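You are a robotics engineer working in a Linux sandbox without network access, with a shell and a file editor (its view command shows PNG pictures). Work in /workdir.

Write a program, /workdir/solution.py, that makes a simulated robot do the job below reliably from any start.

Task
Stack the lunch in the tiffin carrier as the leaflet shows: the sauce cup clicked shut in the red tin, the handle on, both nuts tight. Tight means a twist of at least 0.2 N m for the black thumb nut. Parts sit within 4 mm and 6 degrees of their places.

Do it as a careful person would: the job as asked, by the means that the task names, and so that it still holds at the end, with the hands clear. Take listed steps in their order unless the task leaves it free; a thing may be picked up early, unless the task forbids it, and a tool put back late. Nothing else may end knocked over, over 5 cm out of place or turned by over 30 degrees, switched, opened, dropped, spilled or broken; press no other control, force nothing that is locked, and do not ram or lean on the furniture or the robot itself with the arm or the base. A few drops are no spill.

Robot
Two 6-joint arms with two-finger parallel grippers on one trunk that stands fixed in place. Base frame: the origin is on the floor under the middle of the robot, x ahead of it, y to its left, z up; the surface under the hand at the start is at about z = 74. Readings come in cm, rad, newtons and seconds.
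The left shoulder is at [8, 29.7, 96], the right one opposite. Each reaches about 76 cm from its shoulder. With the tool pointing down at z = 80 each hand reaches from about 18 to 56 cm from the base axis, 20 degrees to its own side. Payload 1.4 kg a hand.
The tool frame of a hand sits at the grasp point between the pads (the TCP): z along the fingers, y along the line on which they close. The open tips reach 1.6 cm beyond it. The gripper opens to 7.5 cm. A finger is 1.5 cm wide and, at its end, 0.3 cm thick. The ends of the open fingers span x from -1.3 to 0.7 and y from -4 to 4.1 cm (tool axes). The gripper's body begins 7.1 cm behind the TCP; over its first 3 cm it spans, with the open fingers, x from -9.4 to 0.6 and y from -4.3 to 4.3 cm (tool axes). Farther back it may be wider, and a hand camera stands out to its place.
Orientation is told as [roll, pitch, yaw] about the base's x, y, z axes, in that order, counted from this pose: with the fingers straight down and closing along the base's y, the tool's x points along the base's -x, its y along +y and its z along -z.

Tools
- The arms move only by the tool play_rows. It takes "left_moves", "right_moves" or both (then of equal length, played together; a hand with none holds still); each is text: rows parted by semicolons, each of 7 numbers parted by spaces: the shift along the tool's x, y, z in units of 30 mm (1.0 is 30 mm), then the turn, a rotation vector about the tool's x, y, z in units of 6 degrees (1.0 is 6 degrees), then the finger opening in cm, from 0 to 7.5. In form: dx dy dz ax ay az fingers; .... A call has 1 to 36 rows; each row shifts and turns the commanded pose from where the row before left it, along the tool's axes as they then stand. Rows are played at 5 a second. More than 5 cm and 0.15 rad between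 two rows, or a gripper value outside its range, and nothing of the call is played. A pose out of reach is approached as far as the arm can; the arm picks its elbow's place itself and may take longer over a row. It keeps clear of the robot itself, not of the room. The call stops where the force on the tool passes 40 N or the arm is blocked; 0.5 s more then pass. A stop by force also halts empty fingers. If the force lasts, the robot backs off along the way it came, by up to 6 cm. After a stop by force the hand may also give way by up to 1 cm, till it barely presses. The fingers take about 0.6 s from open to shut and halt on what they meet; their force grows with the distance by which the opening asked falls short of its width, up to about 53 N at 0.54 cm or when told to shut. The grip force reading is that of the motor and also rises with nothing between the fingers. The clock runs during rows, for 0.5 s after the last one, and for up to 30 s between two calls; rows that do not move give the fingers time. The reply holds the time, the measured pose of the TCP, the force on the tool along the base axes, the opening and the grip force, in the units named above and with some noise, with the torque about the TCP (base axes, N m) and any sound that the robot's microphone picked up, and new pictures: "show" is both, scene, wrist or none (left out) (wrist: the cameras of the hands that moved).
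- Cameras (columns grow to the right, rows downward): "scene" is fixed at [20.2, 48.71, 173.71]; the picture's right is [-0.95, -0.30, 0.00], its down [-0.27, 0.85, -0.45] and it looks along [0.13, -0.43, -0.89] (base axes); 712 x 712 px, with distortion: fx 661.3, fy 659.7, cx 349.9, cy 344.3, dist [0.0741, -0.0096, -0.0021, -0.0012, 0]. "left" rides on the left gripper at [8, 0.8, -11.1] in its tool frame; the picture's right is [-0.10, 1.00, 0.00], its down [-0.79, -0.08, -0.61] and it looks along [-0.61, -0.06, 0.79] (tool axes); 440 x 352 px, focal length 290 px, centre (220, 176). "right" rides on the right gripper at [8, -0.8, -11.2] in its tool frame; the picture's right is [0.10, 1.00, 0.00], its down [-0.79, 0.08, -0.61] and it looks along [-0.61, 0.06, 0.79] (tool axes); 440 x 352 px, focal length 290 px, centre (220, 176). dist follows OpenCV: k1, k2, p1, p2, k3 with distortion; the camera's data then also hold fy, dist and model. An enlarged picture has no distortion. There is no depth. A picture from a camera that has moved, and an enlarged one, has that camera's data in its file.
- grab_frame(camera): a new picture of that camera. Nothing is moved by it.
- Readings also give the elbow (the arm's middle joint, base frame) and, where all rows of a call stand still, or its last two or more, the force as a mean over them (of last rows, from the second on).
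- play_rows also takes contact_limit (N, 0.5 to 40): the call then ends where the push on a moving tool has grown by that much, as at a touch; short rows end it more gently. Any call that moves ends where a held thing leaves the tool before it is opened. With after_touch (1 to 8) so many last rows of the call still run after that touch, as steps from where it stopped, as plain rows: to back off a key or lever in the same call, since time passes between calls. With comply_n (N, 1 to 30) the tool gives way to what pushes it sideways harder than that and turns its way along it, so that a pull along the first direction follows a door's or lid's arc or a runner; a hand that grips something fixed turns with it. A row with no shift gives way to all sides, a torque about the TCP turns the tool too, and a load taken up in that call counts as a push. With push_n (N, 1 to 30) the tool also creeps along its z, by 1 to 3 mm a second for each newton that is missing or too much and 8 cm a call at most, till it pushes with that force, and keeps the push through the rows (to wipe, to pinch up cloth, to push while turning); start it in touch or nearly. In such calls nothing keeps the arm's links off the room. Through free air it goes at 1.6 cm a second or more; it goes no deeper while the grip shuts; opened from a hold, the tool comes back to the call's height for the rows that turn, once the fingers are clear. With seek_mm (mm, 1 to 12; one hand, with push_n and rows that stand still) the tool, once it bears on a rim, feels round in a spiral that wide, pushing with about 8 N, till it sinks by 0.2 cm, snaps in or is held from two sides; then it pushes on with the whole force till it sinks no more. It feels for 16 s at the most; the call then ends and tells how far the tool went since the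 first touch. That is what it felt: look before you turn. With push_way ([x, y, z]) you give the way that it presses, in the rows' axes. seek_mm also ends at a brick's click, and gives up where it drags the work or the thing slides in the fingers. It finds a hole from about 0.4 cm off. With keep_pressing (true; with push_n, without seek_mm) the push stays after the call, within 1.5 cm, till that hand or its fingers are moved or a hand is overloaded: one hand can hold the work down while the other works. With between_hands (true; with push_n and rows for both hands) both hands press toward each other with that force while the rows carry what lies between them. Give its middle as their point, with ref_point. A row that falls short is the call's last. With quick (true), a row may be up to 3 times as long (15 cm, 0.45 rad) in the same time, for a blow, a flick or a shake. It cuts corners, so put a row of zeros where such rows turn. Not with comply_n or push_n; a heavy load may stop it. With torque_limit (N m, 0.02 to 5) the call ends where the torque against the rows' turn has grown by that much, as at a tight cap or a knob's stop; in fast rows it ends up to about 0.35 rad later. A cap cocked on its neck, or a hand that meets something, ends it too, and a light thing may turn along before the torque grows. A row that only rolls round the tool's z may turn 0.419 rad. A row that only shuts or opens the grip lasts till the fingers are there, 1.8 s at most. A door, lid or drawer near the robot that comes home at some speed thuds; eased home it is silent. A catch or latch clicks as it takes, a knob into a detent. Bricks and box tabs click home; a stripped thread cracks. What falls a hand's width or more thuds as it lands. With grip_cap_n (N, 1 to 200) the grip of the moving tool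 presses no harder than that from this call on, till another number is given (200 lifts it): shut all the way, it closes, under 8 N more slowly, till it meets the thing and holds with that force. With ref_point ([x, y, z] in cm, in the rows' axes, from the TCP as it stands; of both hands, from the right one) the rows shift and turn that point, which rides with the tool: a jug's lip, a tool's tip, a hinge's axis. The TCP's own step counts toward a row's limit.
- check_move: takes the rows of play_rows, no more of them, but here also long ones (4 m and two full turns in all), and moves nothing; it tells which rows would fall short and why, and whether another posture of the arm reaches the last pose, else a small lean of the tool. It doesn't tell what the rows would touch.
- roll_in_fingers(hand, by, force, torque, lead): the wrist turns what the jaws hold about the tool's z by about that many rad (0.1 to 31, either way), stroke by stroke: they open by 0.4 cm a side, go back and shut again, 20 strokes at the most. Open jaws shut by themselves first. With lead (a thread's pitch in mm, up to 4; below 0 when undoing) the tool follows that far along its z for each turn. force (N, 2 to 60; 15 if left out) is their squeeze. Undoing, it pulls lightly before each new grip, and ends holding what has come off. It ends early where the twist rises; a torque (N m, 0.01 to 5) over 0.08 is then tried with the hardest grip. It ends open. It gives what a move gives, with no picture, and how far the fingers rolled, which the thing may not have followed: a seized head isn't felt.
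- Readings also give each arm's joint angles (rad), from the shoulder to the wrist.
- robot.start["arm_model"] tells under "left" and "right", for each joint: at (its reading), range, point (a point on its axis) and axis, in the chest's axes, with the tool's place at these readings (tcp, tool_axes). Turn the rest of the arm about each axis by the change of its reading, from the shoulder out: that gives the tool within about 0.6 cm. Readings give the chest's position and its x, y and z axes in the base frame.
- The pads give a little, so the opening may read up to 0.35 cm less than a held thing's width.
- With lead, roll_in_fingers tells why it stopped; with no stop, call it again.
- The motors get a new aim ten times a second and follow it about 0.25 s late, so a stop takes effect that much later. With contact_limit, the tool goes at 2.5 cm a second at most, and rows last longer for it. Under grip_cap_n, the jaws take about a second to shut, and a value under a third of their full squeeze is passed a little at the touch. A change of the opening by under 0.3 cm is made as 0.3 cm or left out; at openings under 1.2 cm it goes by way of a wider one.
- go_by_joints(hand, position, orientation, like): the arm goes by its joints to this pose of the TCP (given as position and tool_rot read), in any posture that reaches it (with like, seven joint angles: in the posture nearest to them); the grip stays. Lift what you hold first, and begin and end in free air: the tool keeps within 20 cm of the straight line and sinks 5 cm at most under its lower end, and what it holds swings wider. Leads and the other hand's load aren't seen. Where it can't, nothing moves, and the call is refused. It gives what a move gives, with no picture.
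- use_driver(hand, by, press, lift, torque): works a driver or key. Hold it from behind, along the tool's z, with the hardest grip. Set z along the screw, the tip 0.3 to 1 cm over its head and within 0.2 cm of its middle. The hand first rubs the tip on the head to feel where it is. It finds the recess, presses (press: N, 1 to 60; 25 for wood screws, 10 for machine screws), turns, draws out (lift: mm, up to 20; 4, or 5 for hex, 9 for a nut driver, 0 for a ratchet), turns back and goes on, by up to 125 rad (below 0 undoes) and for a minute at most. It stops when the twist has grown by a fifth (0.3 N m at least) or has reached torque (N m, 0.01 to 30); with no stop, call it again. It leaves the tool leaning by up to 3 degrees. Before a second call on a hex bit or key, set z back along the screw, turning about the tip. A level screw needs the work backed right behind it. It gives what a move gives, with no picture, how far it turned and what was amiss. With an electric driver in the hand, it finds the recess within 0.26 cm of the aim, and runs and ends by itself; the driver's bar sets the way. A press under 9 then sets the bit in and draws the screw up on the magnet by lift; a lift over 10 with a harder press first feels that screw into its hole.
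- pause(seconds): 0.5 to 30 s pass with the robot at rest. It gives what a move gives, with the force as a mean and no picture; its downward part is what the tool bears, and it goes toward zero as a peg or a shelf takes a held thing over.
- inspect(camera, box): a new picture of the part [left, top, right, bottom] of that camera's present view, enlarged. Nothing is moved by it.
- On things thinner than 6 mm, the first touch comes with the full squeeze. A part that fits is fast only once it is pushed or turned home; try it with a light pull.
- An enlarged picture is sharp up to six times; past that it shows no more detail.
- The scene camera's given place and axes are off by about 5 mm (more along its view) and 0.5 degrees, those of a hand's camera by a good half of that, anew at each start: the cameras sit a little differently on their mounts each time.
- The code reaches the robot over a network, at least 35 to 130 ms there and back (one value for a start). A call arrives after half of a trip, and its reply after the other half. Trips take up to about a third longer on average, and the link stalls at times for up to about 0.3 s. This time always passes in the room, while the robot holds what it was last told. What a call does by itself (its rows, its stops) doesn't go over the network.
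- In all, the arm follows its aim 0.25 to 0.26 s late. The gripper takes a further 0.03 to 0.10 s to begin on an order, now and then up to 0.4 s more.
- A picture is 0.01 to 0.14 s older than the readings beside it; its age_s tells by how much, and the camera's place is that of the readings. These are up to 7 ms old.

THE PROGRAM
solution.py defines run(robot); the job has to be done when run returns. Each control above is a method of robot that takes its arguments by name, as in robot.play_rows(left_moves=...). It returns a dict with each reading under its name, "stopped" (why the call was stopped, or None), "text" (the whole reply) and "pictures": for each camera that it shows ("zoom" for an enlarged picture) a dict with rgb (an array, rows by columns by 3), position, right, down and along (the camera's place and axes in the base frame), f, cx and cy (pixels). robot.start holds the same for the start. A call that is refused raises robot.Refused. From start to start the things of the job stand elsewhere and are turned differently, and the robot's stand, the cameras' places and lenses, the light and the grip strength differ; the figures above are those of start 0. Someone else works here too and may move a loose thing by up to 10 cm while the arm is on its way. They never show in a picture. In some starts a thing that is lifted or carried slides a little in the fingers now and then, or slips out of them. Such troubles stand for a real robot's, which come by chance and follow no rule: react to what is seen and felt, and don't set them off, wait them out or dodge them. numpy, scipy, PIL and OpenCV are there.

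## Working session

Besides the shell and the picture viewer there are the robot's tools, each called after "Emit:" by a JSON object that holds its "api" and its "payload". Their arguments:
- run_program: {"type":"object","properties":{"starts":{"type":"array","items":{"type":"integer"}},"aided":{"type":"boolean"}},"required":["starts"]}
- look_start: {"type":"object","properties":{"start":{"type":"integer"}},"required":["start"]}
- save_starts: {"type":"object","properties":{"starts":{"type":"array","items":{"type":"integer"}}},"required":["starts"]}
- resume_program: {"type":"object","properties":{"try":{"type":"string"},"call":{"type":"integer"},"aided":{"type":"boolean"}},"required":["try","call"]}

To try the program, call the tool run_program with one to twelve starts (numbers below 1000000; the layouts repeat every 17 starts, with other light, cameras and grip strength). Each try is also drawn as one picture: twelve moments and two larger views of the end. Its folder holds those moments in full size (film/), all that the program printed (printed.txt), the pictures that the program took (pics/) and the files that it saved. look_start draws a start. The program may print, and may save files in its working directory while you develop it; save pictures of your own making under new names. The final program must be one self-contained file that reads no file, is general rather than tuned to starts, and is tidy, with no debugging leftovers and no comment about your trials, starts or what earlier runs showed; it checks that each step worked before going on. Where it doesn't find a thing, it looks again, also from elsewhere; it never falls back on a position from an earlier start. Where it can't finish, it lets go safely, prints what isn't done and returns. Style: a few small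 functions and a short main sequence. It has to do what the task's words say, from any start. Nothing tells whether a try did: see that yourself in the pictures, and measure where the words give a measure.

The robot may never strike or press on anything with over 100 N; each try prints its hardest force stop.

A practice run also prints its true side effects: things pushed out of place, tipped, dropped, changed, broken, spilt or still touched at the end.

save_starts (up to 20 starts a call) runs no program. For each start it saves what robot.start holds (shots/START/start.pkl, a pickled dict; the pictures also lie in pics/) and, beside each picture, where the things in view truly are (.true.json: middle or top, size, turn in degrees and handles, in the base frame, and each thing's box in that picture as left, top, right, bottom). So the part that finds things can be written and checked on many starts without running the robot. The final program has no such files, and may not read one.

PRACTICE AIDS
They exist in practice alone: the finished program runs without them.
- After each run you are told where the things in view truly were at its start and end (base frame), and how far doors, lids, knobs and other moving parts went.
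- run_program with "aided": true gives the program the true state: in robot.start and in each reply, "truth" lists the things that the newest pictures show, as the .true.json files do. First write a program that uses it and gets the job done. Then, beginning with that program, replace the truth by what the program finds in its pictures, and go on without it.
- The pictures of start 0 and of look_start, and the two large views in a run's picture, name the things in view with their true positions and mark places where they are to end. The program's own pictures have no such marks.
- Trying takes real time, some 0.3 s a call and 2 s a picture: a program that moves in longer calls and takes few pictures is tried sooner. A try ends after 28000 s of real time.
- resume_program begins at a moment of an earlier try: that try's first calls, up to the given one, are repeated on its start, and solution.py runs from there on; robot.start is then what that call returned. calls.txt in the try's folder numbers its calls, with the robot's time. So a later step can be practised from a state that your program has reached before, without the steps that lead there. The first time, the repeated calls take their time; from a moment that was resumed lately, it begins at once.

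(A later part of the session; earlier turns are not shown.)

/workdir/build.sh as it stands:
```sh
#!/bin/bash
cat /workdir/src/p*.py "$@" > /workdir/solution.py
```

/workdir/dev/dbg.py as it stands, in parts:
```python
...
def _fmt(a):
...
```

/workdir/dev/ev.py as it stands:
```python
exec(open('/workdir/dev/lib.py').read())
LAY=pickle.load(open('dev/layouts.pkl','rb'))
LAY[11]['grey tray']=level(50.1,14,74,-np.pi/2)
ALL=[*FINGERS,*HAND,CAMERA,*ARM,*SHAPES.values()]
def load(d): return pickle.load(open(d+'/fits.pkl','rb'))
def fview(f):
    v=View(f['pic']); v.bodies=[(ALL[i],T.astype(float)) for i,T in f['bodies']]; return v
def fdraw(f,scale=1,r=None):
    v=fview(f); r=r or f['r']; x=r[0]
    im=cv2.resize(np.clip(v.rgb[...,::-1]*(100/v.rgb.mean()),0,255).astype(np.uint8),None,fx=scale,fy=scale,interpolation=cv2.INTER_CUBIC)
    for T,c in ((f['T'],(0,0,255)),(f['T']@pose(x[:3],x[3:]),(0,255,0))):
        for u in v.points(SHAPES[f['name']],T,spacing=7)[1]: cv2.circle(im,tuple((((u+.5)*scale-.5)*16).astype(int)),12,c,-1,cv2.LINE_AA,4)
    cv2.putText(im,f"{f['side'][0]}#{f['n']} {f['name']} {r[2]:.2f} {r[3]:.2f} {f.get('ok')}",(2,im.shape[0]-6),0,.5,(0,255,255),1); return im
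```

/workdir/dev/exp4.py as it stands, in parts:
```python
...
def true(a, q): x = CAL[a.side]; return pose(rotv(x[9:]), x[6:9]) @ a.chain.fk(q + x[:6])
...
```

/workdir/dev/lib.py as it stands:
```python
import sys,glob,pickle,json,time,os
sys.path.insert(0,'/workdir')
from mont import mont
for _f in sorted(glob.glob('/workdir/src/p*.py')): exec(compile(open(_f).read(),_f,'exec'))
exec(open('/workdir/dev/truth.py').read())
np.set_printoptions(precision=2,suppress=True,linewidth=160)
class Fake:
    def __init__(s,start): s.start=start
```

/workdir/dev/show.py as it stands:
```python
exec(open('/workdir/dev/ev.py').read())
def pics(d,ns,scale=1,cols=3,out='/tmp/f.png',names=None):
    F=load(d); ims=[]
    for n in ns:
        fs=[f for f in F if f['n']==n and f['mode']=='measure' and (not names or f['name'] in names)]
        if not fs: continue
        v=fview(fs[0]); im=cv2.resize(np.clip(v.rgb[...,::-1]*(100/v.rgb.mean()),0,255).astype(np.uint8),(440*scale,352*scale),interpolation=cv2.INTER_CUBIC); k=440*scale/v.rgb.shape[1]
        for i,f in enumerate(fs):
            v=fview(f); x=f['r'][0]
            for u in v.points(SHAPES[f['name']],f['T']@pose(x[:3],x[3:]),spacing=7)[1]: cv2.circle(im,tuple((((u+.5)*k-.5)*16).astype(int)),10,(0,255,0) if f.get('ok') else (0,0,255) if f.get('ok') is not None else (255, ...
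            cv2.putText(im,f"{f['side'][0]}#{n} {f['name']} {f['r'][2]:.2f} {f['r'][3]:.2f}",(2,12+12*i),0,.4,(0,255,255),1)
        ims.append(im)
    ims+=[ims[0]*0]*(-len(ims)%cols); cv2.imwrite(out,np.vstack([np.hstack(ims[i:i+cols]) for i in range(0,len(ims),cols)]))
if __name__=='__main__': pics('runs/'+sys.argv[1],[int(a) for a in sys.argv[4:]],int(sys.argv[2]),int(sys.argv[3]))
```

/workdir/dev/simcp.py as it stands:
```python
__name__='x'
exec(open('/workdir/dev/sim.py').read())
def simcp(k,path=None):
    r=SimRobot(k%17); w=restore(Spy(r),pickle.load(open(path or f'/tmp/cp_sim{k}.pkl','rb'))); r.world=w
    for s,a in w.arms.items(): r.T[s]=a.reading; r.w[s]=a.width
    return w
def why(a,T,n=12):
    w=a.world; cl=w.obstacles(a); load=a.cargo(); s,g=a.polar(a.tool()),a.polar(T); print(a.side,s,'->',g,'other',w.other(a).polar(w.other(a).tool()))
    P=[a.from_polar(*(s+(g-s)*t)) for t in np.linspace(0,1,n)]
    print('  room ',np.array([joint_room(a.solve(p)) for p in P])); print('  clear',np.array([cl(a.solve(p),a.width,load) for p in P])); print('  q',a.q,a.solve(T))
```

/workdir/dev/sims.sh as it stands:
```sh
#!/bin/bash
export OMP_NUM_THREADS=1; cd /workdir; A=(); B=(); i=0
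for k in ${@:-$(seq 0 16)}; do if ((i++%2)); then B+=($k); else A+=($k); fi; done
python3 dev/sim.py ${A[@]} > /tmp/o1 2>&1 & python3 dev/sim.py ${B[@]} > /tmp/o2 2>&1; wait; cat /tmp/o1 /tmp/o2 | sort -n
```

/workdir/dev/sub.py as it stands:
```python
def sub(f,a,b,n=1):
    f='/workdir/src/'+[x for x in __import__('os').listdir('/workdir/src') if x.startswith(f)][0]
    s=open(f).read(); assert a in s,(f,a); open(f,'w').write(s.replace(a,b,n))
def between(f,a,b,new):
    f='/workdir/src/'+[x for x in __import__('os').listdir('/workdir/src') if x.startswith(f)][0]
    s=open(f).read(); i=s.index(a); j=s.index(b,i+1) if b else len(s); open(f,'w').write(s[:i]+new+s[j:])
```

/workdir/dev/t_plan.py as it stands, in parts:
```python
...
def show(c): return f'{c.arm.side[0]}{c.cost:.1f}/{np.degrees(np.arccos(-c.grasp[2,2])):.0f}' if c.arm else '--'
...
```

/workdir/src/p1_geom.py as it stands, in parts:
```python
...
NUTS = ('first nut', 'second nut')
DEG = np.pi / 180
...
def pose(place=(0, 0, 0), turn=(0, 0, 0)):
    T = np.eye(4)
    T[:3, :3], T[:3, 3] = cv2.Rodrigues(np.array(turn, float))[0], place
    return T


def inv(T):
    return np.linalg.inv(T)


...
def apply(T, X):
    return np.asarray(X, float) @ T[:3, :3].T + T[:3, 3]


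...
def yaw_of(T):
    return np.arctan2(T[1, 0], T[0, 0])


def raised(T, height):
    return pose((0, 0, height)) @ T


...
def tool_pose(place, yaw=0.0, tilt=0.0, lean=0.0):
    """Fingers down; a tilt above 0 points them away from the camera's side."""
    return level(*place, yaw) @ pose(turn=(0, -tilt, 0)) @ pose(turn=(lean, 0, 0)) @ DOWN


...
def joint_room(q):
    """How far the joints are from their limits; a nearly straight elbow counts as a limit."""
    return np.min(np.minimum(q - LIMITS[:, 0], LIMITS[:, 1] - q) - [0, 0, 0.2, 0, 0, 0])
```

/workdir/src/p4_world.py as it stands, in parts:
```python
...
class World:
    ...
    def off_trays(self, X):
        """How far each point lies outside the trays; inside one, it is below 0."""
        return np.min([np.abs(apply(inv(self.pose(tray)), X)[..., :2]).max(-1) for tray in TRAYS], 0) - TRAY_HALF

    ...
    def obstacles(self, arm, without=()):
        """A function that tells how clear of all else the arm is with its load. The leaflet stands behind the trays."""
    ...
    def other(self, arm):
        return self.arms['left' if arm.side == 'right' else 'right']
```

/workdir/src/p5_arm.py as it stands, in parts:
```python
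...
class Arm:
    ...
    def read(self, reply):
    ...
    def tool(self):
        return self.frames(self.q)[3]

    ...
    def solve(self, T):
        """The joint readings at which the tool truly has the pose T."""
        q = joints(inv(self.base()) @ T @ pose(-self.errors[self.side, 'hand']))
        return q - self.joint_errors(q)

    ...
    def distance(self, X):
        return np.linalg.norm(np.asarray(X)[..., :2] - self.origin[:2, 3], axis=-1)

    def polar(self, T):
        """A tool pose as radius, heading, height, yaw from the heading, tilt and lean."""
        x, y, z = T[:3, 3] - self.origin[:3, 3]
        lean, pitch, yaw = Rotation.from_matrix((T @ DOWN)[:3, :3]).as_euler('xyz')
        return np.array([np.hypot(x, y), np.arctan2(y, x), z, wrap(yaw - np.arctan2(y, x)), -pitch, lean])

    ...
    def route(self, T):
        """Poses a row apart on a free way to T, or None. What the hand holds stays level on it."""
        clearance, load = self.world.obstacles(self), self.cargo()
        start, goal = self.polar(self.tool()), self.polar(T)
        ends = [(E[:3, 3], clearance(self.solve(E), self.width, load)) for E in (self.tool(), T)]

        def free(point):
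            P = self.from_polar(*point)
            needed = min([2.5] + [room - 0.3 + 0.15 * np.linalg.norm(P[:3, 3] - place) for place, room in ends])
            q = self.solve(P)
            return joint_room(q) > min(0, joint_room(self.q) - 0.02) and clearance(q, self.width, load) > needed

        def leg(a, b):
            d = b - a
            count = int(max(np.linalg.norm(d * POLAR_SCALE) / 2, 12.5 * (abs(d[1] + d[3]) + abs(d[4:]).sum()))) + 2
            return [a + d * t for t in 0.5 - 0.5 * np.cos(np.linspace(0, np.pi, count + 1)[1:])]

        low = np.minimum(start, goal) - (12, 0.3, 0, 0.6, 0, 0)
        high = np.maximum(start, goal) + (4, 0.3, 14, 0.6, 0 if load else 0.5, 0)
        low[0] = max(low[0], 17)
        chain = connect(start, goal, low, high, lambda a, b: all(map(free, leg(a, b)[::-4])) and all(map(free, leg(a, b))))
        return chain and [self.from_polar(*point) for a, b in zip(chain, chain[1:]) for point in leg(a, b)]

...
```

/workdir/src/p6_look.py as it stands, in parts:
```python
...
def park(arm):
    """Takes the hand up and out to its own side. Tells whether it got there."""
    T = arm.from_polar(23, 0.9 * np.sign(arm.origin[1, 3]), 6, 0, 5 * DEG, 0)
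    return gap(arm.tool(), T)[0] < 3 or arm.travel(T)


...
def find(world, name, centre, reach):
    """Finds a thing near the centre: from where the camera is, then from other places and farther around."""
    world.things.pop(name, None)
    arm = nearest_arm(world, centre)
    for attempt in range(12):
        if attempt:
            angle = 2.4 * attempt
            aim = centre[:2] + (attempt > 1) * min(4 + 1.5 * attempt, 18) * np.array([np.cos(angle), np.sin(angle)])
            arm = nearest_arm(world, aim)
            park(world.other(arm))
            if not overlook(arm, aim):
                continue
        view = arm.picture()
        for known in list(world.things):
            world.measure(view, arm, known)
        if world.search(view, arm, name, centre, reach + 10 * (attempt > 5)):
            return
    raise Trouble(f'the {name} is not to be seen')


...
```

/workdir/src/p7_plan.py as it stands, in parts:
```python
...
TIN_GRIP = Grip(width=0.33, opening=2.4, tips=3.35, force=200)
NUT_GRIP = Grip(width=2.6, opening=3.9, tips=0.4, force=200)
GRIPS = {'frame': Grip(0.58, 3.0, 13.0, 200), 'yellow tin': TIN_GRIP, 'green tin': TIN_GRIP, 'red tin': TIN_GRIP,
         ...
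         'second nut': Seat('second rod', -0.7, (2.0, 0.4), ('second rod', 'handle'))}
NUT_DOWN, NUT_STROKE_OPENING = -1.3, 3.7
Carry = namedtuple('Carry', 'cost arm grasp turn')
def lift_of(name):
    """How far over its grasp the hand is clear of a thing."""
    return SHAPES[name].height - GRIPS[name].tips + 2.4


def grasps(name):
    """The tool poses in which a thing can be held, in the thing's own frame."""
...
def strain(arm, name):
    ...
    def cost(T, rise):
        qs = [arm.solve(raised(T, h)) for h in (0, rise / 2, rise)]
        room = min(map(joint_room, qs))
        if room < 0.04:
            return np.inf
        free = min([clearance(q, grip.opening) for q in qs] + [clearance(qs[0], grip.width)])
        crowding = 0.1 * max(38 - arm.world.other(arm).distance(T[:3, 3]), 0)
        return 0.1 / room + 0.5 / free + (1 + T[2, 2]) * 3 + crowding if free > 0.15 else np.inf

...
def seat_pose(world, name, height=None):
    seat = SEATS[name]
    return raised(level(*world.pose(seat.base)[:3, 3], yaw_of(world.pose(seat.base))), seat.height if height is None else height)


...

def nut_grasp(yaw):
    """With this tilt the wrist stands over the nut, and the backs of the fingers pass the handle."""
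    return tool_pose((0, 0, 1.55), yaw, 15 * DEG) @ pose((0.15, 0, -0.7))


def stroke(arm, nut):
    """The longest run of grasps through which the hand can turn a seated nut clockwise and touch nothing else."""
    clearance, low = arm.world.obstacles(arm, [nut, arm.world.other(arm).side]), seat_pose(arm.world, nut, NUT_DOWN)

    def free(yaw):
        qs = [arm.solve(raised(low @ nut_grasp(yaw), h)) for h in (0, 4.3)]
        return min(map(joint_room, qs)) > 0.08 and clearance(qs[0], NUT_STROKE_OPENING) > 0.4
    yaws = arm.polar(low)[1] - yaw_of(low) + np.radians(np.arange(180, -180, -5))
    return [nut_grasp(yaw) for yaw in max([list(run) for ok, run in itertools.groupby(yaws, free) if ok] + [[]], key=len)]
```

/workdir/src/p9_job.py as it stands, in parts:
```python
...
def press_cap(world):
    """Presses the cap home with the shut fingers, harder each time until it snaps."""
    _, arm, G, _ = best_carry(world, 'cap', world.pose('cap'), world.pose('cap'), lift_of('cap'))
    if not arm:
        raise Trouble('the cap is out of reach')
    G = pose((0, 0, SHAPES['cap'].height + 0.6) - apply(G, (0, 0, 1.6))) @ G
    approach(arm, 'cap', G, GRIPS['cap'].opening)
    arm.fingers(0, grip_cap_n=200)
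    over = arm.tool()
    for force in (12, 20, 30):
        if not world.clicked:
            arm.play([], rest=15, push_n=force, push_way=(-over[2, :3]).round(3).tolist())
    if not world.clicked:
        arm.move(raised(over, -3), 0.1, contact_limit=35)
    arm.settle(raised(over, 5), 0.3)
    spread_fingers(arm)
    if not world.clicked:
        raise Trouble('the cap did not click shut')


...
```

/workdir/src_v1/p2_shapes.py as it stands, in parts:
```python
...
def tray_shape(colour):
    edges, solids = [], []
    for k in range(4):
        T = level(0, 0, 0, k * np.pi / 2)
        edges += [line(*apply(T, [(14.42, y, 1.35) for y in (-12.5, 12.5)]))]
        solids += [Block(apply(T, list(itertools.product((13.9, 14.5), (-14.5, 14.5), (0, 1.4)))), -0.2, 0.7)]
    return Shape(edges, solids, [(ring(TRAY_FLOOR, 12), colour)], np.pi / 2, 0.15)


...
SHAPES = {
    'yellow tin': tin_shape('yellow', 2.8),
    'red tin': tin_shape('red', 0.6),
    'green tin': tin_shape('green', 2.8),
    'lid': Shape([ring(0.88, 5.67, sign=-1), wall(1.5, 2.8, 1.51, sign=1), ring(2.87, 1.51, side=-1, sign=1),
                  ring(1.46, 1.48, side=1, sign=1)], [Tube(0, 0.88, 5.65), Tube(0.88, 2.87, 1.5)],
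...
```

```bash
cd /workdir; tail -22 /tmp/sim0.txt | cut -c1-170; cat > /tmp/a.py <<'E'
__name__='x'
exec(open('/workdir/dev/simcp.py').read())
w=simcp(12); n='first nut'; print(_fmt(w.pose('frame')),_fmt(w.pose('second nut')))
for a in w.arms.values():
  for tilt in (10,15,20,25,30):
    cl=w.obstacles(a,[n,w.other(a).side]); low=seat_pose(w,n,NUT_DOWN); yaws=a.polar(low)[1]-yaw_of(low)+np.radians(np.arange(180,-180,-5))
    G=lambda y: tool_pose((0,0,1.55),y,tilt*DEG)@pose((.15,0,-.7))
    print(a.side,tilt,round(a.distance(low[:3,3])),''.join('J' if joint_room(a.solve(low@G(y)))<.08 else 'j' if joint_room(a.solve(raised(low@G(y),4.3)))<.08 else 'c' if cl(a.solve(low@G(y)),3.7)<.4 else '#' for y in yaws))
n='second nut'; a=w.arms['left']; print(a.distance(w.pose(n)[:3,3])); cl=w.obstacles(a,[n,'right'])
for G in grasps(n):
    T=w.pose(n)@G; r=min(joint_room(a.solve(raised(T,h))) for h in (0,3.7))
    if r>0: print(np.degrees(a.polar(T)[3:5]).round(),round(r,2),[round(cl(a.solve(T),x),2) for x in (3.9,2.6)])
print(w.off_trays(w.pose(n)[:3,3]))
E
python3 /tmp/a.py
```

```text
 220     see l#80 cup True hits 1.00 share 0.30 x [0. 0. 0.] [0. 0. 0.]
 220     see l#80 cap True hits 1.00 share 0.66 x [0. 0. 0.] [0. 0. 0.]
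 220     see l#80 second rod True hits 1.00 share 1.00 x [0. 0. 0.] [0. 0. 0.]
 221     see r#81 red tin True hits 1.00 share 0.69 x [0. 0. 0.] [0. 0. 0.]
 221   sight cap (left,right) (red tin) -> (True,True)
 221   miss cap [33.  -4.  86.6]/75 -> (0.000,0.000)
 221 > let_go left cap [33.  -4.  86.6]/75 frame
 223    move l by [0. 0. 4.] err [ 0. -0. -0.] [ 0.  0. -0.] F [0, 0, 0] w 5.9
 224 > check_seated left cap
 225     see l#82 red tin True hits 1.00 share 0.69 x [0. 0. 0.] [0. 0. 0.]
 225     see l#82 cup True hits 1.00 share 0.26 x [0. 0. 0.] [0. 0. 0.]
 225     see l#82 cap True hits 1.00 share 1.00 x [0. 0. 0.] [0. 0. 0.]
 225     see l#82 second rod True hits 1.00 share 1.00 x [0. 0. 0.] [0. 0. 0.]
 226     see r#83 red tin True hits 1.00 share 0.88 x [0. 0. 0.] [0. 0. 0.]
 226     see r#83 cap True hits 1.00 share 0.57 x [0. 0. 0.] [0. 0. 0.]
 226   sight cap (left,right) (red tin) -> (True,True)
 226   seated cap True [ 0. -0.  0.] tilt 0.0
 226 > press_cap 
 226 > approach right cap [-0.27  0.07  3.18]/165 5.900
 227 > go right [32.86 -4.24 92.93]/-120
 229 TROUBLE in approach: the cap is not where it was
 229 CHECKPOINT sim0
[35.  0. 74.]/90 [55.1 40.8 74.4]/-151
left 10 37 JJJJJJJJJJJJJJjjj##################cccccccc########cccccjjjJJJJJJJJJJJJJ
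left 15 37 JJJJJJJJJJJJJJjjjj#ccccc####cc######cccc#############ccjjjjJJJJJJJJJJJJJ
left 20 37 JJJJJJJJJJJJJJJjjj#ccccc#####cccc###ccc################jjjJJJJJJJJJJJJJJ
left 25 37 JJJJJJJJJJJJJJJjjjjcccccc####ccccc##c#################jjjjJJJJJJJJJJJJJJ
left 30 37 JJJJJJJJJJJJJJJJjjjccccccc####ccccc###################jjjJJJJJJJJJJJJJJJ
right 10 47 JJJJJJJJJJJJJJJJJJJJJJJJJJjjjjjjjjjjjjjjjjjjjjjJJJJJJJJJJJJJJJJJJJJJJJJJ
right 15 47 JJJJJJJJJJJJJJJJJJJJJJjjjjjjjjj######cccccjjjjjjjjjJJJJJJJJJJJJJJJJJJJJJ
right 20 47 JJJJJJJJJJJJJJJJJJJJJjjjjj###########ccccc#####jjjjjJJJJJJJJJJJJJJJJJJJJ
right 25 47 JJJJJJJJJJJJJJJJJJJJJjjj#############cccccc####ccjjjJJJJJJJJJJJJJJJJJJJJ
right 30 47 JJJJJJJJJJJJJJJJJJJJjjj##############ccccccc####ccjjjJJJJJJJJJJJJJJJJJJJ
50.26613372838615
[-118.    0.] 0.07 [np.float64(-0.22), np.float64(-0.15)]
[-103.    0.] 0.34 [np.float64(-0.01), np.float64(-0.14)]
[-88.   0.] 0.34 [np.float64(-0.06), np.float64(-0.09)]
[-73.   0.] 0.24 [np.float64(-0.12), np.float64(-0.22)]
[-58.   0.] 0.01 [np.float64(-0.06), np.float64(-0.21)]
[62.  0.] 0.07 [np.float64(-0.18), np.float64(-0.14)]
[77.  0.] 0.28 [np.float64(0.04), np.float64(-0.08)]
[92.  0.] 0.36 [np.float64(-0.14), np.float64(-0.16)]
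[107.   0.] 0.29 [np.float64(-0.12), np.float64(-0.22)]
[122.   0.] 0.02 [np.float64(-0.06), np.float64(-0.21)]
[-119.   10.] 0.01 [np.float64(-0.17), np.float64(-0.14)]
[-104.   10.] 0.28 [np.float64(-0.01), np.float64(-0.08)]
[-89.  10.] 0.35 [np.float64(-0.06), np.float64(-0.05)]
[-74.  10.] 0.4 [np.float64(-0.12), np.float64(-0.19)]
[-59.  10.] 0.43 [np.float64(-0.06), np.float64(-0.16)]
[-44.  10.] 0.43 [np.float64(-0.08), np.float64(-0.16)]
[-28.  10.] 0.43 [np.float64(0.0), np.float64(0.04)]
[-13.  10.] 0.43 [np.float64(-0.05), np.float64(0.04)]
[ 2. 10.] 0.43 [np.float64(-0.15), np.float64(-0.07)]
[17. 10.] 0.43 [np.float64(-0.13), np.float64(-0.05)]
[32. 10.] 0.43 [np.float64(-0.19), np.float64(-0.02)]
[47. 10.] 0.43 [np.float64(-0.13), np.float64(-0.1)]
[62. 10.] 0.43 [np.float64(-0.11), np.float64(-0.14)]
[77. 10.] 0.39 [np.float64(0.04), np.float64(-0.08)]
[92. 10.] 0.34 [np.float64(-0.06), np.float64(-0.16)]
[107.  10.] 0.22 [np.float64(-0.12), np.float64(-0.17)]
[-104.   20.] 0.17 [np.float64(0.04), np.float64(-0.08)]
[-89.  20.] 0.34 [np.float64(-0.03), np.float64(-0.05)]
[-74.  20.] 0.49 [np.float64(-0.12), np.float64(-0.17)]
[-59.  20.] 0.63 [np.float64(-0.06), np.float64(-0.13)]
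[-44.  20.] 0.75 [np.float64(-0.08), np.float64(-0.14)]
[-29.  20.] 0.8 [np.float64(0.01), np.float64(0.04)]
[-13.  20.] 0.84 [np.float64(-0.04), np.float64(0.14)]
[ 2. 20.] 0.84 [np.float64(-0.04), np.float64(0.01)]
[17. 20.] 0.83 [np.float64(-0.06), np.float64(0.0)]
[32. 20.] 0.79 [np.float64(-0.13), np.float64(0.03)]
[47. 20.] 0.73 [np.float64(-0.1), np.float64(-0.1)]
[62. 20.] 0.61 [np.float64(-0.01), np.float64(-0.14)]
[77. 20.] 0.46 [np.float64(0.04), np.float64(-0.08)]
[92. 20.] 0.3 [np.float64(-0.06), np.float64(-0.14)]
[107.  20.] 0.13 [np.float64(-0.12), np.float64(-0.13)]
[-89.  30.] 0.29 [np.float64(0.07), np.float64(-0.05)]
[-74.  30.] 0.57 [np.float64(-0.12), np.float64(-0.17)]
[-59.  30.] 0.8 [np.float64(-0.06), np.float64(-0.12)]
[-44.  30.] 0.98 [np.float64(-0.08), np.float64(-0.03)]
[-29.  30.] 1.08 [np.float64(0.01), np.float64(0.15)]
[-14.  30.] 1.13 [np.float64(-0.05), np.float64(0.27)]
[ 2. 30.] 1.14 [np.float64(0.04), np.float64(0.2)]
[17. 30.] 1.12 [np.float64(-0.03), np.float64(0.04)]
[32. 30.] 1.06 [np.float64(-0.1), np.float64(0.03)]
[47. 30.] 0.95 [np.float64(-0.09), np.float64(-0.1)]
[62. 30.] 0.76 [np.float64(0.01), np.float64(-0.14)]
[77. 30.] 0.51 [np.float64(0.04), np.float64(-0.02)]
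[92. 30.] 0.23 [np.float64(-0.06), np.float64(-0.05)]
-1.8779469167811982
```

```bash
cd /workdir; python3 - <<'E'
import json,glob,cv2,numpy as np
ims=[]
for f in sorted(glob.glob('shots/*/pics/*.true.json')):
    k=int(f.split('/')[1])
    if k%17!=12: continue
    th=json.load(open(f))['things']
    for t in th:
        if 'nut' in t['name'] and t['centre'][0]>54:
            im=cv2.imread(f.replace('.true.json','.png')); l,tp,r,b=t['box']; cx,cy=(l+r)//2,(tp+b)//2; print(f,t['box'],[ (x['centre'],x['yaw']) for x in th if 'grey' in x['name']])
            c=cv2.getRectSubPix(im,(70,70),(cx,cy)); ims.append(cv2.resize(np.clip(c*1.8,0,255).astype(np.uint8),(350,350),interpolation=cv2.INTER_CUBIC))
cv2.imwrite('/tmp/f.png',np.hstack(ims[:4]))
E
cat > /tmp/a.py <<'E'
exec(open('/workdir/dev/ev.py').read())
for k in range(17):
    print(k,[apply(inv(LAY[k]['grey tray']),LAY[k][n][:3,3])[:2] for n in (*NUTS,'cap','cup')])
E
python3 /tmp/a.py
```

```text
0 [array([-12.84,   4.23]), array([-6.86, 12.46]), array([-9.46, -1.1 ]), array([-11.5 ,  -9.92])]
1 [array([-9.52,  4.77]), array([-8.13,  9.64]), array([-9.52, -1.03]), array([-12.13,  -7.19])]
2 [array([-9.49,  4.79]), array([-10.01,  11.2 ]), array([-9.49, -0.95]), array([-9.47, -9.01])]
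3 [array([-9.54,  4.84]), array([-8.18,  9.29]), array([-9.44, -0.97]), array([-9.52, -8.97])]
4 [array([-9.5,  4.8]), array([-9.5, 10.3]), array([-9.5, -1. ]), array([-9.5, -9. ])]
5 [array([-9.58,  4.73]), array([-9.58, 10.23]), array([-9.48, -1.07]), array([-9.44, -9.07])]
6 [array([-9.6,  4.8]), array([-9.6, 10.3]), array([-9.5, -1. ]), array([-9.5, -9. ])]
7 [array([-9.49,  4.84]), array([-11.41,  11.7 ]), array([-9.48, -0.97]), array([-9.44, -8.97])]
8 [array([-11.18,   4.71]), array([-8.71, 11.75]), array([-11.48,  -1.1 ]), array([-9.44, -9.07])]
9 [array([-11.89,   5.19]), array([-11.08,  10.41]), array([-9.48, -0.97]), array([-10.56,  -8.29])]
10 [array([-7.36,  8.39]), array([-9.57, 13.02]), array([-8.95,  2.43]), array([ -9.26, -11.15])]
11 [array([-12.8,   7.2]), array([-8.5,  9.9]), array([-9.6, -1. ]), array([-9.6, -9. ])]
12 [array([-9.46,  4.9 ]), array([-11.56,  12.62]), array([-9.56, -0.9 ]), array([-9.58, -8.91])]
13 [array([-9.54,  4.74]), array([-9.65, 10.24]), array([-9.54, -1.07]), array([-11.91,  -8.79])]
14 [array([-9.46,  4.81]), array([-9.45, 10.32]), array([-9.57, -0.9 ]), array([-9.65, -8.92])]
15 [array([-9.46,  4.8 ]), array([-10.44,  12.96]), array([-9.57, -1.  ]), array([-10.25,  -8.28])]
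16 [array([-9.57,  4.76]), array([-7.98,  9.06]), array([-9.58, -1.01]), array([-8.44, -7.88])]Traceback (most recent call last):
  File "<stdin>", line 9, in <module>
KeyError: 'box'
```

View /tmp/f.png

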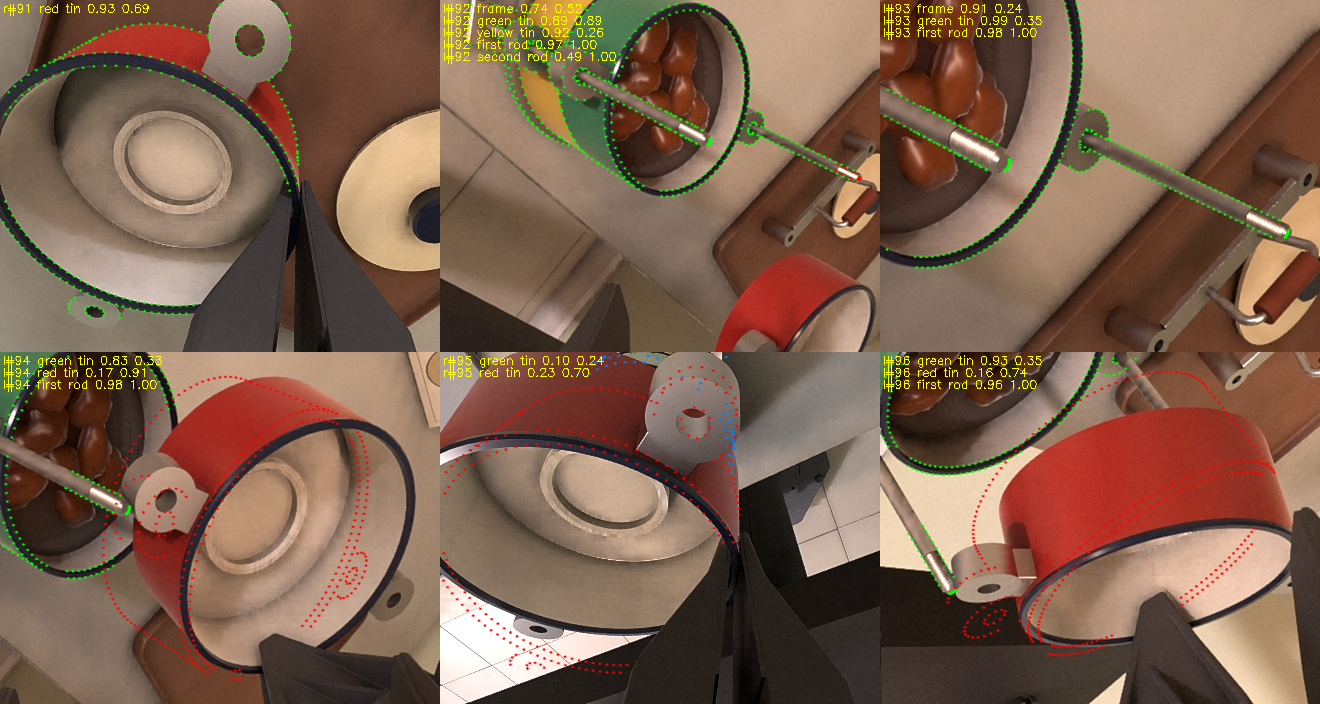

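```bash
cd /workdir; grep -n "see .* first nut" runs/013_start51/log.txt | head -8 | cut -c1-100;  grep -n "see .* nut" runs/013_start61/log.txt | head -4| cut -c1-100; grep -n "see .* first nut" runs/013_start66/log.txt | tail -12 | head -6 | cut -c1-100; ls runs/013_start61/pics | head -50 | tr '\n' ' '
```

```text
61:  54     see l#37 first nut True hits 0.95 share 1.00 x [-0.25 -0.08  0.32] [-0. -0.  0.]
69:  55     see l#38 first nut True hits 0.91 share 0.88 x [ 0.48  0.17 -0.61] [-0.  0. -0.]
1027: 557     see l#193 first nut True hits 0.92 share 0.81 x [-0.32 -0.21  0.2 ] [-0.   0.1 -0. ]
1029: 559     see l#194 first nut True hits 0.95 share 0.76 x [-0.06 -0.05  0.07] [ 0.  0. -0.]
1037: 567     see l#195 first nut True hits 0.80 share 0.57 x [-0.4  -0.05  0.2 ] [ 0.  -0.5  0. ]
72:  64     see l#43 first nut True hits 0.77 share 1.00 x [-0.19 -0.07  0.31] [ 0. -0.  0.]
78:  65     see l#44 first nut True hits 1.00 share 1.00 x [ 0.22  0.09 -0.34] [-0.  0. -0.]
79:  66     see l#45 second nut True hits 0.76 share 1.00 x [-0.21 -0.08  0.35] [0. 0. 0.]
56:  59     see l#39 first nut True hits 0.89 share 1.00 x [-0.28 -0.11  0.36] [-0.  0. -0.]
63:  60     see l#40 first nut True hits 1.00 share 1.00 x [ 0.18  0.06 -0.2 ] [-0.  0.  0.]
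966: 550     see l#191 first nut True hits 0.79 share 0.90 x [ 0.02 -0.17  0.16] [-0. -0. -0.]
968: 552     see l#192 first nut True hits 0.75 share 0.87 x [ 0.06 -0.15  0.08] [-0. -0. -0.]
973: 557     see l#193 first nut True hits 0.97 share 0.59 x [ 0.2  -0.26  0.17] [-0.8 -1.4  0. ]
000_left.json 000_left.png 000_right.json 000_right.png 000_scene.json 000_scene.png 006_right.json 006_right.png 008_right.json 008_right.png 010_right.json 010_right.png 013_right.json 013_right.png 015_right.json 015_right.png 016_zoom.json 016_zoom.png 018_right.json 018_right.png 020_right.json 020_right.png 021_zoom.json 021_zoom.png 022_zoom.json 022_zoom.png 024_zoom.json 024_zoom.png 026_right.json 026_right.png 029_right.json 029_right.png 030_zoom.json 030_zoom.png 031_right.json 031_right.png 032_zoom.json 032_zoom.png 033_right.json 033_right.png 034_zoom.json 034_zoom.png 039_left.json 039_left.png 041_left.json 041_left.png 043_left.json 043_left.png 046_left.json 046_left.png 
```

```bash
cd /workdir; python3 - <<'E'
__name__='x'
exec(open('/workdir/dev/show.py').read())
ims=[]
for d,ns in (('013_start51',(37,193,194)),('013_start66',(39,191,192))):
    F=load('runs/'+d)
    for n in ns:
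        v=fview([f for f in F if f['n']==n][0]); ims.append(cv2.resize(np.clip(v.rgb[...,::-1]*(110/v.rgb.mean()),0,255).astype(np.uint8),(440,352)))
cv2.imwrite('/tmp/f.png',np.vstack([np.hstack(ims[:3]),np.hstack(ims[3:])]))
E
```

```text
(no output)
```

View /tmp/f.png

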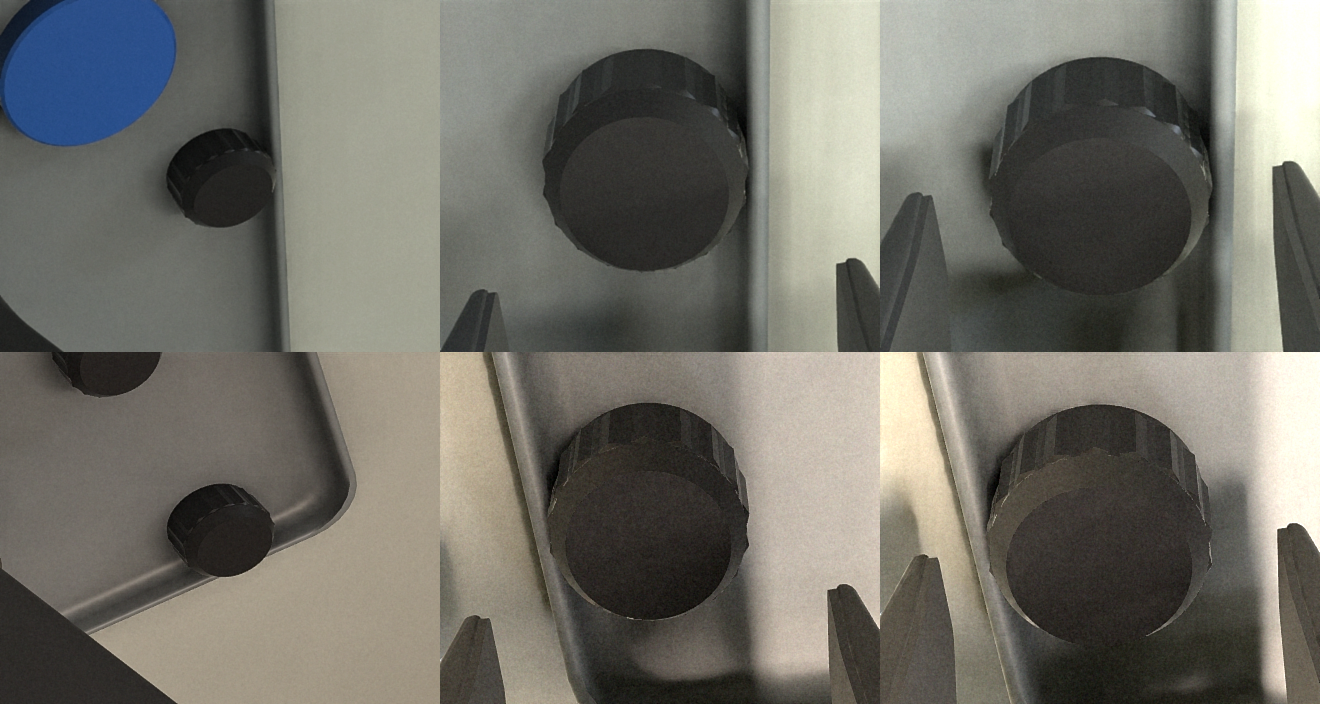

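```bash
cd /workdir; cat > /tmp/ed.py <<'E'
exec(open('/workdir/dev/sub.py').read())
sub('p2',"(13.9, 14.5), (-14.5, 14.5), (0, 1.4)))), -0.2, 0.7)","(14.2, 14.5), (-14.5, 14.5), (0, 1.4)))), -0.1, 0.6)")
sub('p7',"opening=3.9, tips=0.4","opening=3.6, tips=0.45")
sub('p7',"NUT_DOWN, NUT_STROKE_OPENING = -1.3, 3.7","NUT_DOWN = -1.3")
sub('p9',"NUT_STROKE_OPENING","NUT_GRIP.opening",5)
sub('p7',"0.5 / free + (1 + T[2, 2]) * 3 + crowding if free > 0.15","0.6 / (free + 0.1) + (1 + T[2, 2]) * 3 + crowding if free > 0")
between('p7',"def nut_grasp",None,'''def stroke(arm, nut):
    """The longest run of grasps through which the hand can turn a seated nut clockwise and touch nothing else.

    The tool is tilted so that the wrist stands over the nut and the backs of the fingers pass the handle.
    """
    clearance, low = arm.world.obstacles(arm, [nut, arm.world.other(arm).side]), seat_pose(arm.world, nut, NUT_DOWN)
    reached = lambda G, rise: joint_room(arm.solve(raised(low @ G, rise))) > 0.07
    free = lambda G: reached(G, 0.6) and clearance(arm.solve(low @ G), NUT_GRIP.opening) > 0.3
    runs = [[]]
    for tilt in np.radians((15, 22)):
        yaws = arm.polar(low)[1] - yaw_of(low) + np.radians(np.arange(180, -180, -5))
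        around = [tool_pose((0, 0, 1.7), yaw, tilt) @ pose((0.15, 0, -0.7)) for yaw in yaws]
        runs += [list(itertools.dropwhile(lambda G: not reached(G, 0.6 + lift_of(nut)), run))
                 for ok, run in itertools.groupby(around, free) if ok]
    return max(runs, key=len)
''')
sub('p5',"""        def free(point):""","""        if ends[1][1] < 0:
            return None

        def free(point):""")
sub('p5',"for E in (self.tool(), T)]\n\n        if","for E in (self.tool(), T)]\n        if")
sub('p9',"    G = pose((0, 0, SHAPES['cap'].height + 0.6)","    park(world.other(arm))\n    G = pose((0, 0, SHAPES['cap'].height + 0.6)")
E
python3 /tmp/ed.py; (dev/sims.sh > /tmp/simall.txt 2>&1 &); sleep 575; cat /tmp/o1 /tmp/o2
```

```text
0 ok yel:w 10 8 w gre:w 14 7 w red:w 8 6 cup:w 3 2 cap:w 3 2 lid:w 4 3 han:w 6 5 fir:w 3 3 l18 r30 sec:w 4 3 l40 r29 l18 r30 calls 465 t 84
2 ok yel:w 12 10 w gre:w 12 8 w red:w 5 5 cup:w 3 2 cap:w 3 2 lid:w 4 3 han:w 14 10 w fir:w 16 13 w l32 r30 sec:R w x 13 11 w l0 r37 l32 r30 calls 494 t 142
4 ok yel:w 10 7 w gre:w 31 w 5 red:w 10 8 w cup:w 3 2 cap:w x 11 8 w lid:w 4 3 han:w 6 5 fir:w 3 3 l0 r34 sec:w 4 3 l35 r29 l0 r34 calls 483 t 97
6 ok yel:w 9 8 w gre:w 12 10 w red:w 8 7 cup:w 5 4 cap:w 3 2 lid:w 7 3 han:w 7 6 fir:w 4 3 l34 r12 sec:w 3 3 l23 r37 l34 r12 calls 468 t 111
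8 ok yel:w 10 7 w gre:w 14 7 w red:w 8 6 cup:w 3 2 cap:w 3 2 lid:w 4 3 han:w 6 5 fir:w 5 4 l39 r29 sec:w 3 3 l13 r30 l39 r29 calls 465 t 82
1 ok yel:w 12 9 w gre:w 8 7 red:w 9 7 cup:w 3 2 cap:w 3 2 lid:w 7 3 han:w 7 6 fir:w 4 4 l35 r22 sec:w 3 3 l22 r33 l35 r22 calls 472 t 100
3 ok yel:w 9 7 gre:w 10 8 w red:w 5 5 cup:w 3 3 cap:w 3 2 lid:w 11 4 han:w 15 11 w fir:w 3 3 l26 r42 sec:R w x 13 11 w l0 r41 l26 r42 calls 494 t 144
5 ok yel:w 12 10 w gre:w 11 9 w red:w 11 9 w cup:w 3 3 cap:w 6 4 lid:w 4 3 han:w 6 6 fir:R w 4 4 l0 r34 sec:w 4 3 l18 r30 l0 r34 calls 490 t 125
7 ok yel:w 10 7 w gre:x w 8 7 red:w 9 7 cup:w 4 3 cap:w 3 2 lid:w 6 4 han:w 7 6 fir:w 4 3 l31 r36 sec:w 4 4 l32 r18 l31 r36 calls 477 t 110
```

```bash
cd /workdir; for i in $(seq 57); do pgrep -f dev/sim.py >/dev/null || break; sleep 10; done; tail -n 4 /tmp/o1; tail -n 4 /tmp/o2; ./build.sh dev/dbg.py
```

```text
10 ok yel:w 9 7 gre:w 8 6 red:w 9 7 cup:w 3 2 cap:w 3 2 lid:w 6 4 han:w 7 6 fir:w 4 3 l31 r36 sec:w 4 3 l32 r18 l31 r36 calls 470 t 76
12 ok yel:w 12 9 w gre:w 8 7 red:w 9 7 cup:w 3 2 cap:w 3 2 lid:w 5 3 han:w 7 6 fir:w 4 4 l35 r27 sec:w 3 3 l19 r31 l35 r27 calls 472 t 81
14 ok yel:w 13 9 w gre:w 10 8 w red:w 8 6 cup:w 3 3 cap:w 3 2 lid:w 4 3 han:w 13 10 w fir:R w 4 4 l0 r32 sec:w 4 3 l32 r29 l0 r32 calls 488 t 114
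16 ok yel:w 11 9 w gre:w 8 7 red:w 9 7 cup:w 3 2 cap:w 3 2 lid:w 5 4 han:w 7 6 fir:w 3 3 l22 r33 sec:w 4 4 l35 r22 l22 r33 calls 469 t 92
9 ok yel:w x 13 11 w gre:w 10 8 w red:w 9 7 cup:w 3 2 cap:w 3 2 lid:w 4 3 han:w 15 11 w fir:R w 4 4 l0 r32 sec:w 4 3 l29 r28 l0 r32 calls 490 t 128
11 ok yel:w 13 10 w gre:R w 10 8 w red:w x w 7 cup:w 3 2 cap:w 3 2 lid:w 4 3 han:w 13 10 w fir:R w 4 4 l0 r34 sec:w 3 3 l20 r29 l0 r34 calls 515 t 115
13 ok yel:w 10 7 w gre:w 28 w 5 red:w 5 5 cup:w 3 2 cap:w x 11 8 w lid:w 4 3 han:w 13 10 w fir:w 3 3 l35 r29 sec:w 3 3 l0 r34 l35 r29 calls 481 t 77
15 ok yel:w 15 6 gre:w 9 7 red:w 8 7 cup:w 3 2 cap:w 3 2 lid:w 5 3 han:w 6 5 fir:w 5 4 l40 r29 sec:w 3 3 l17 r30 l40 r29 calls 460 t 70
```

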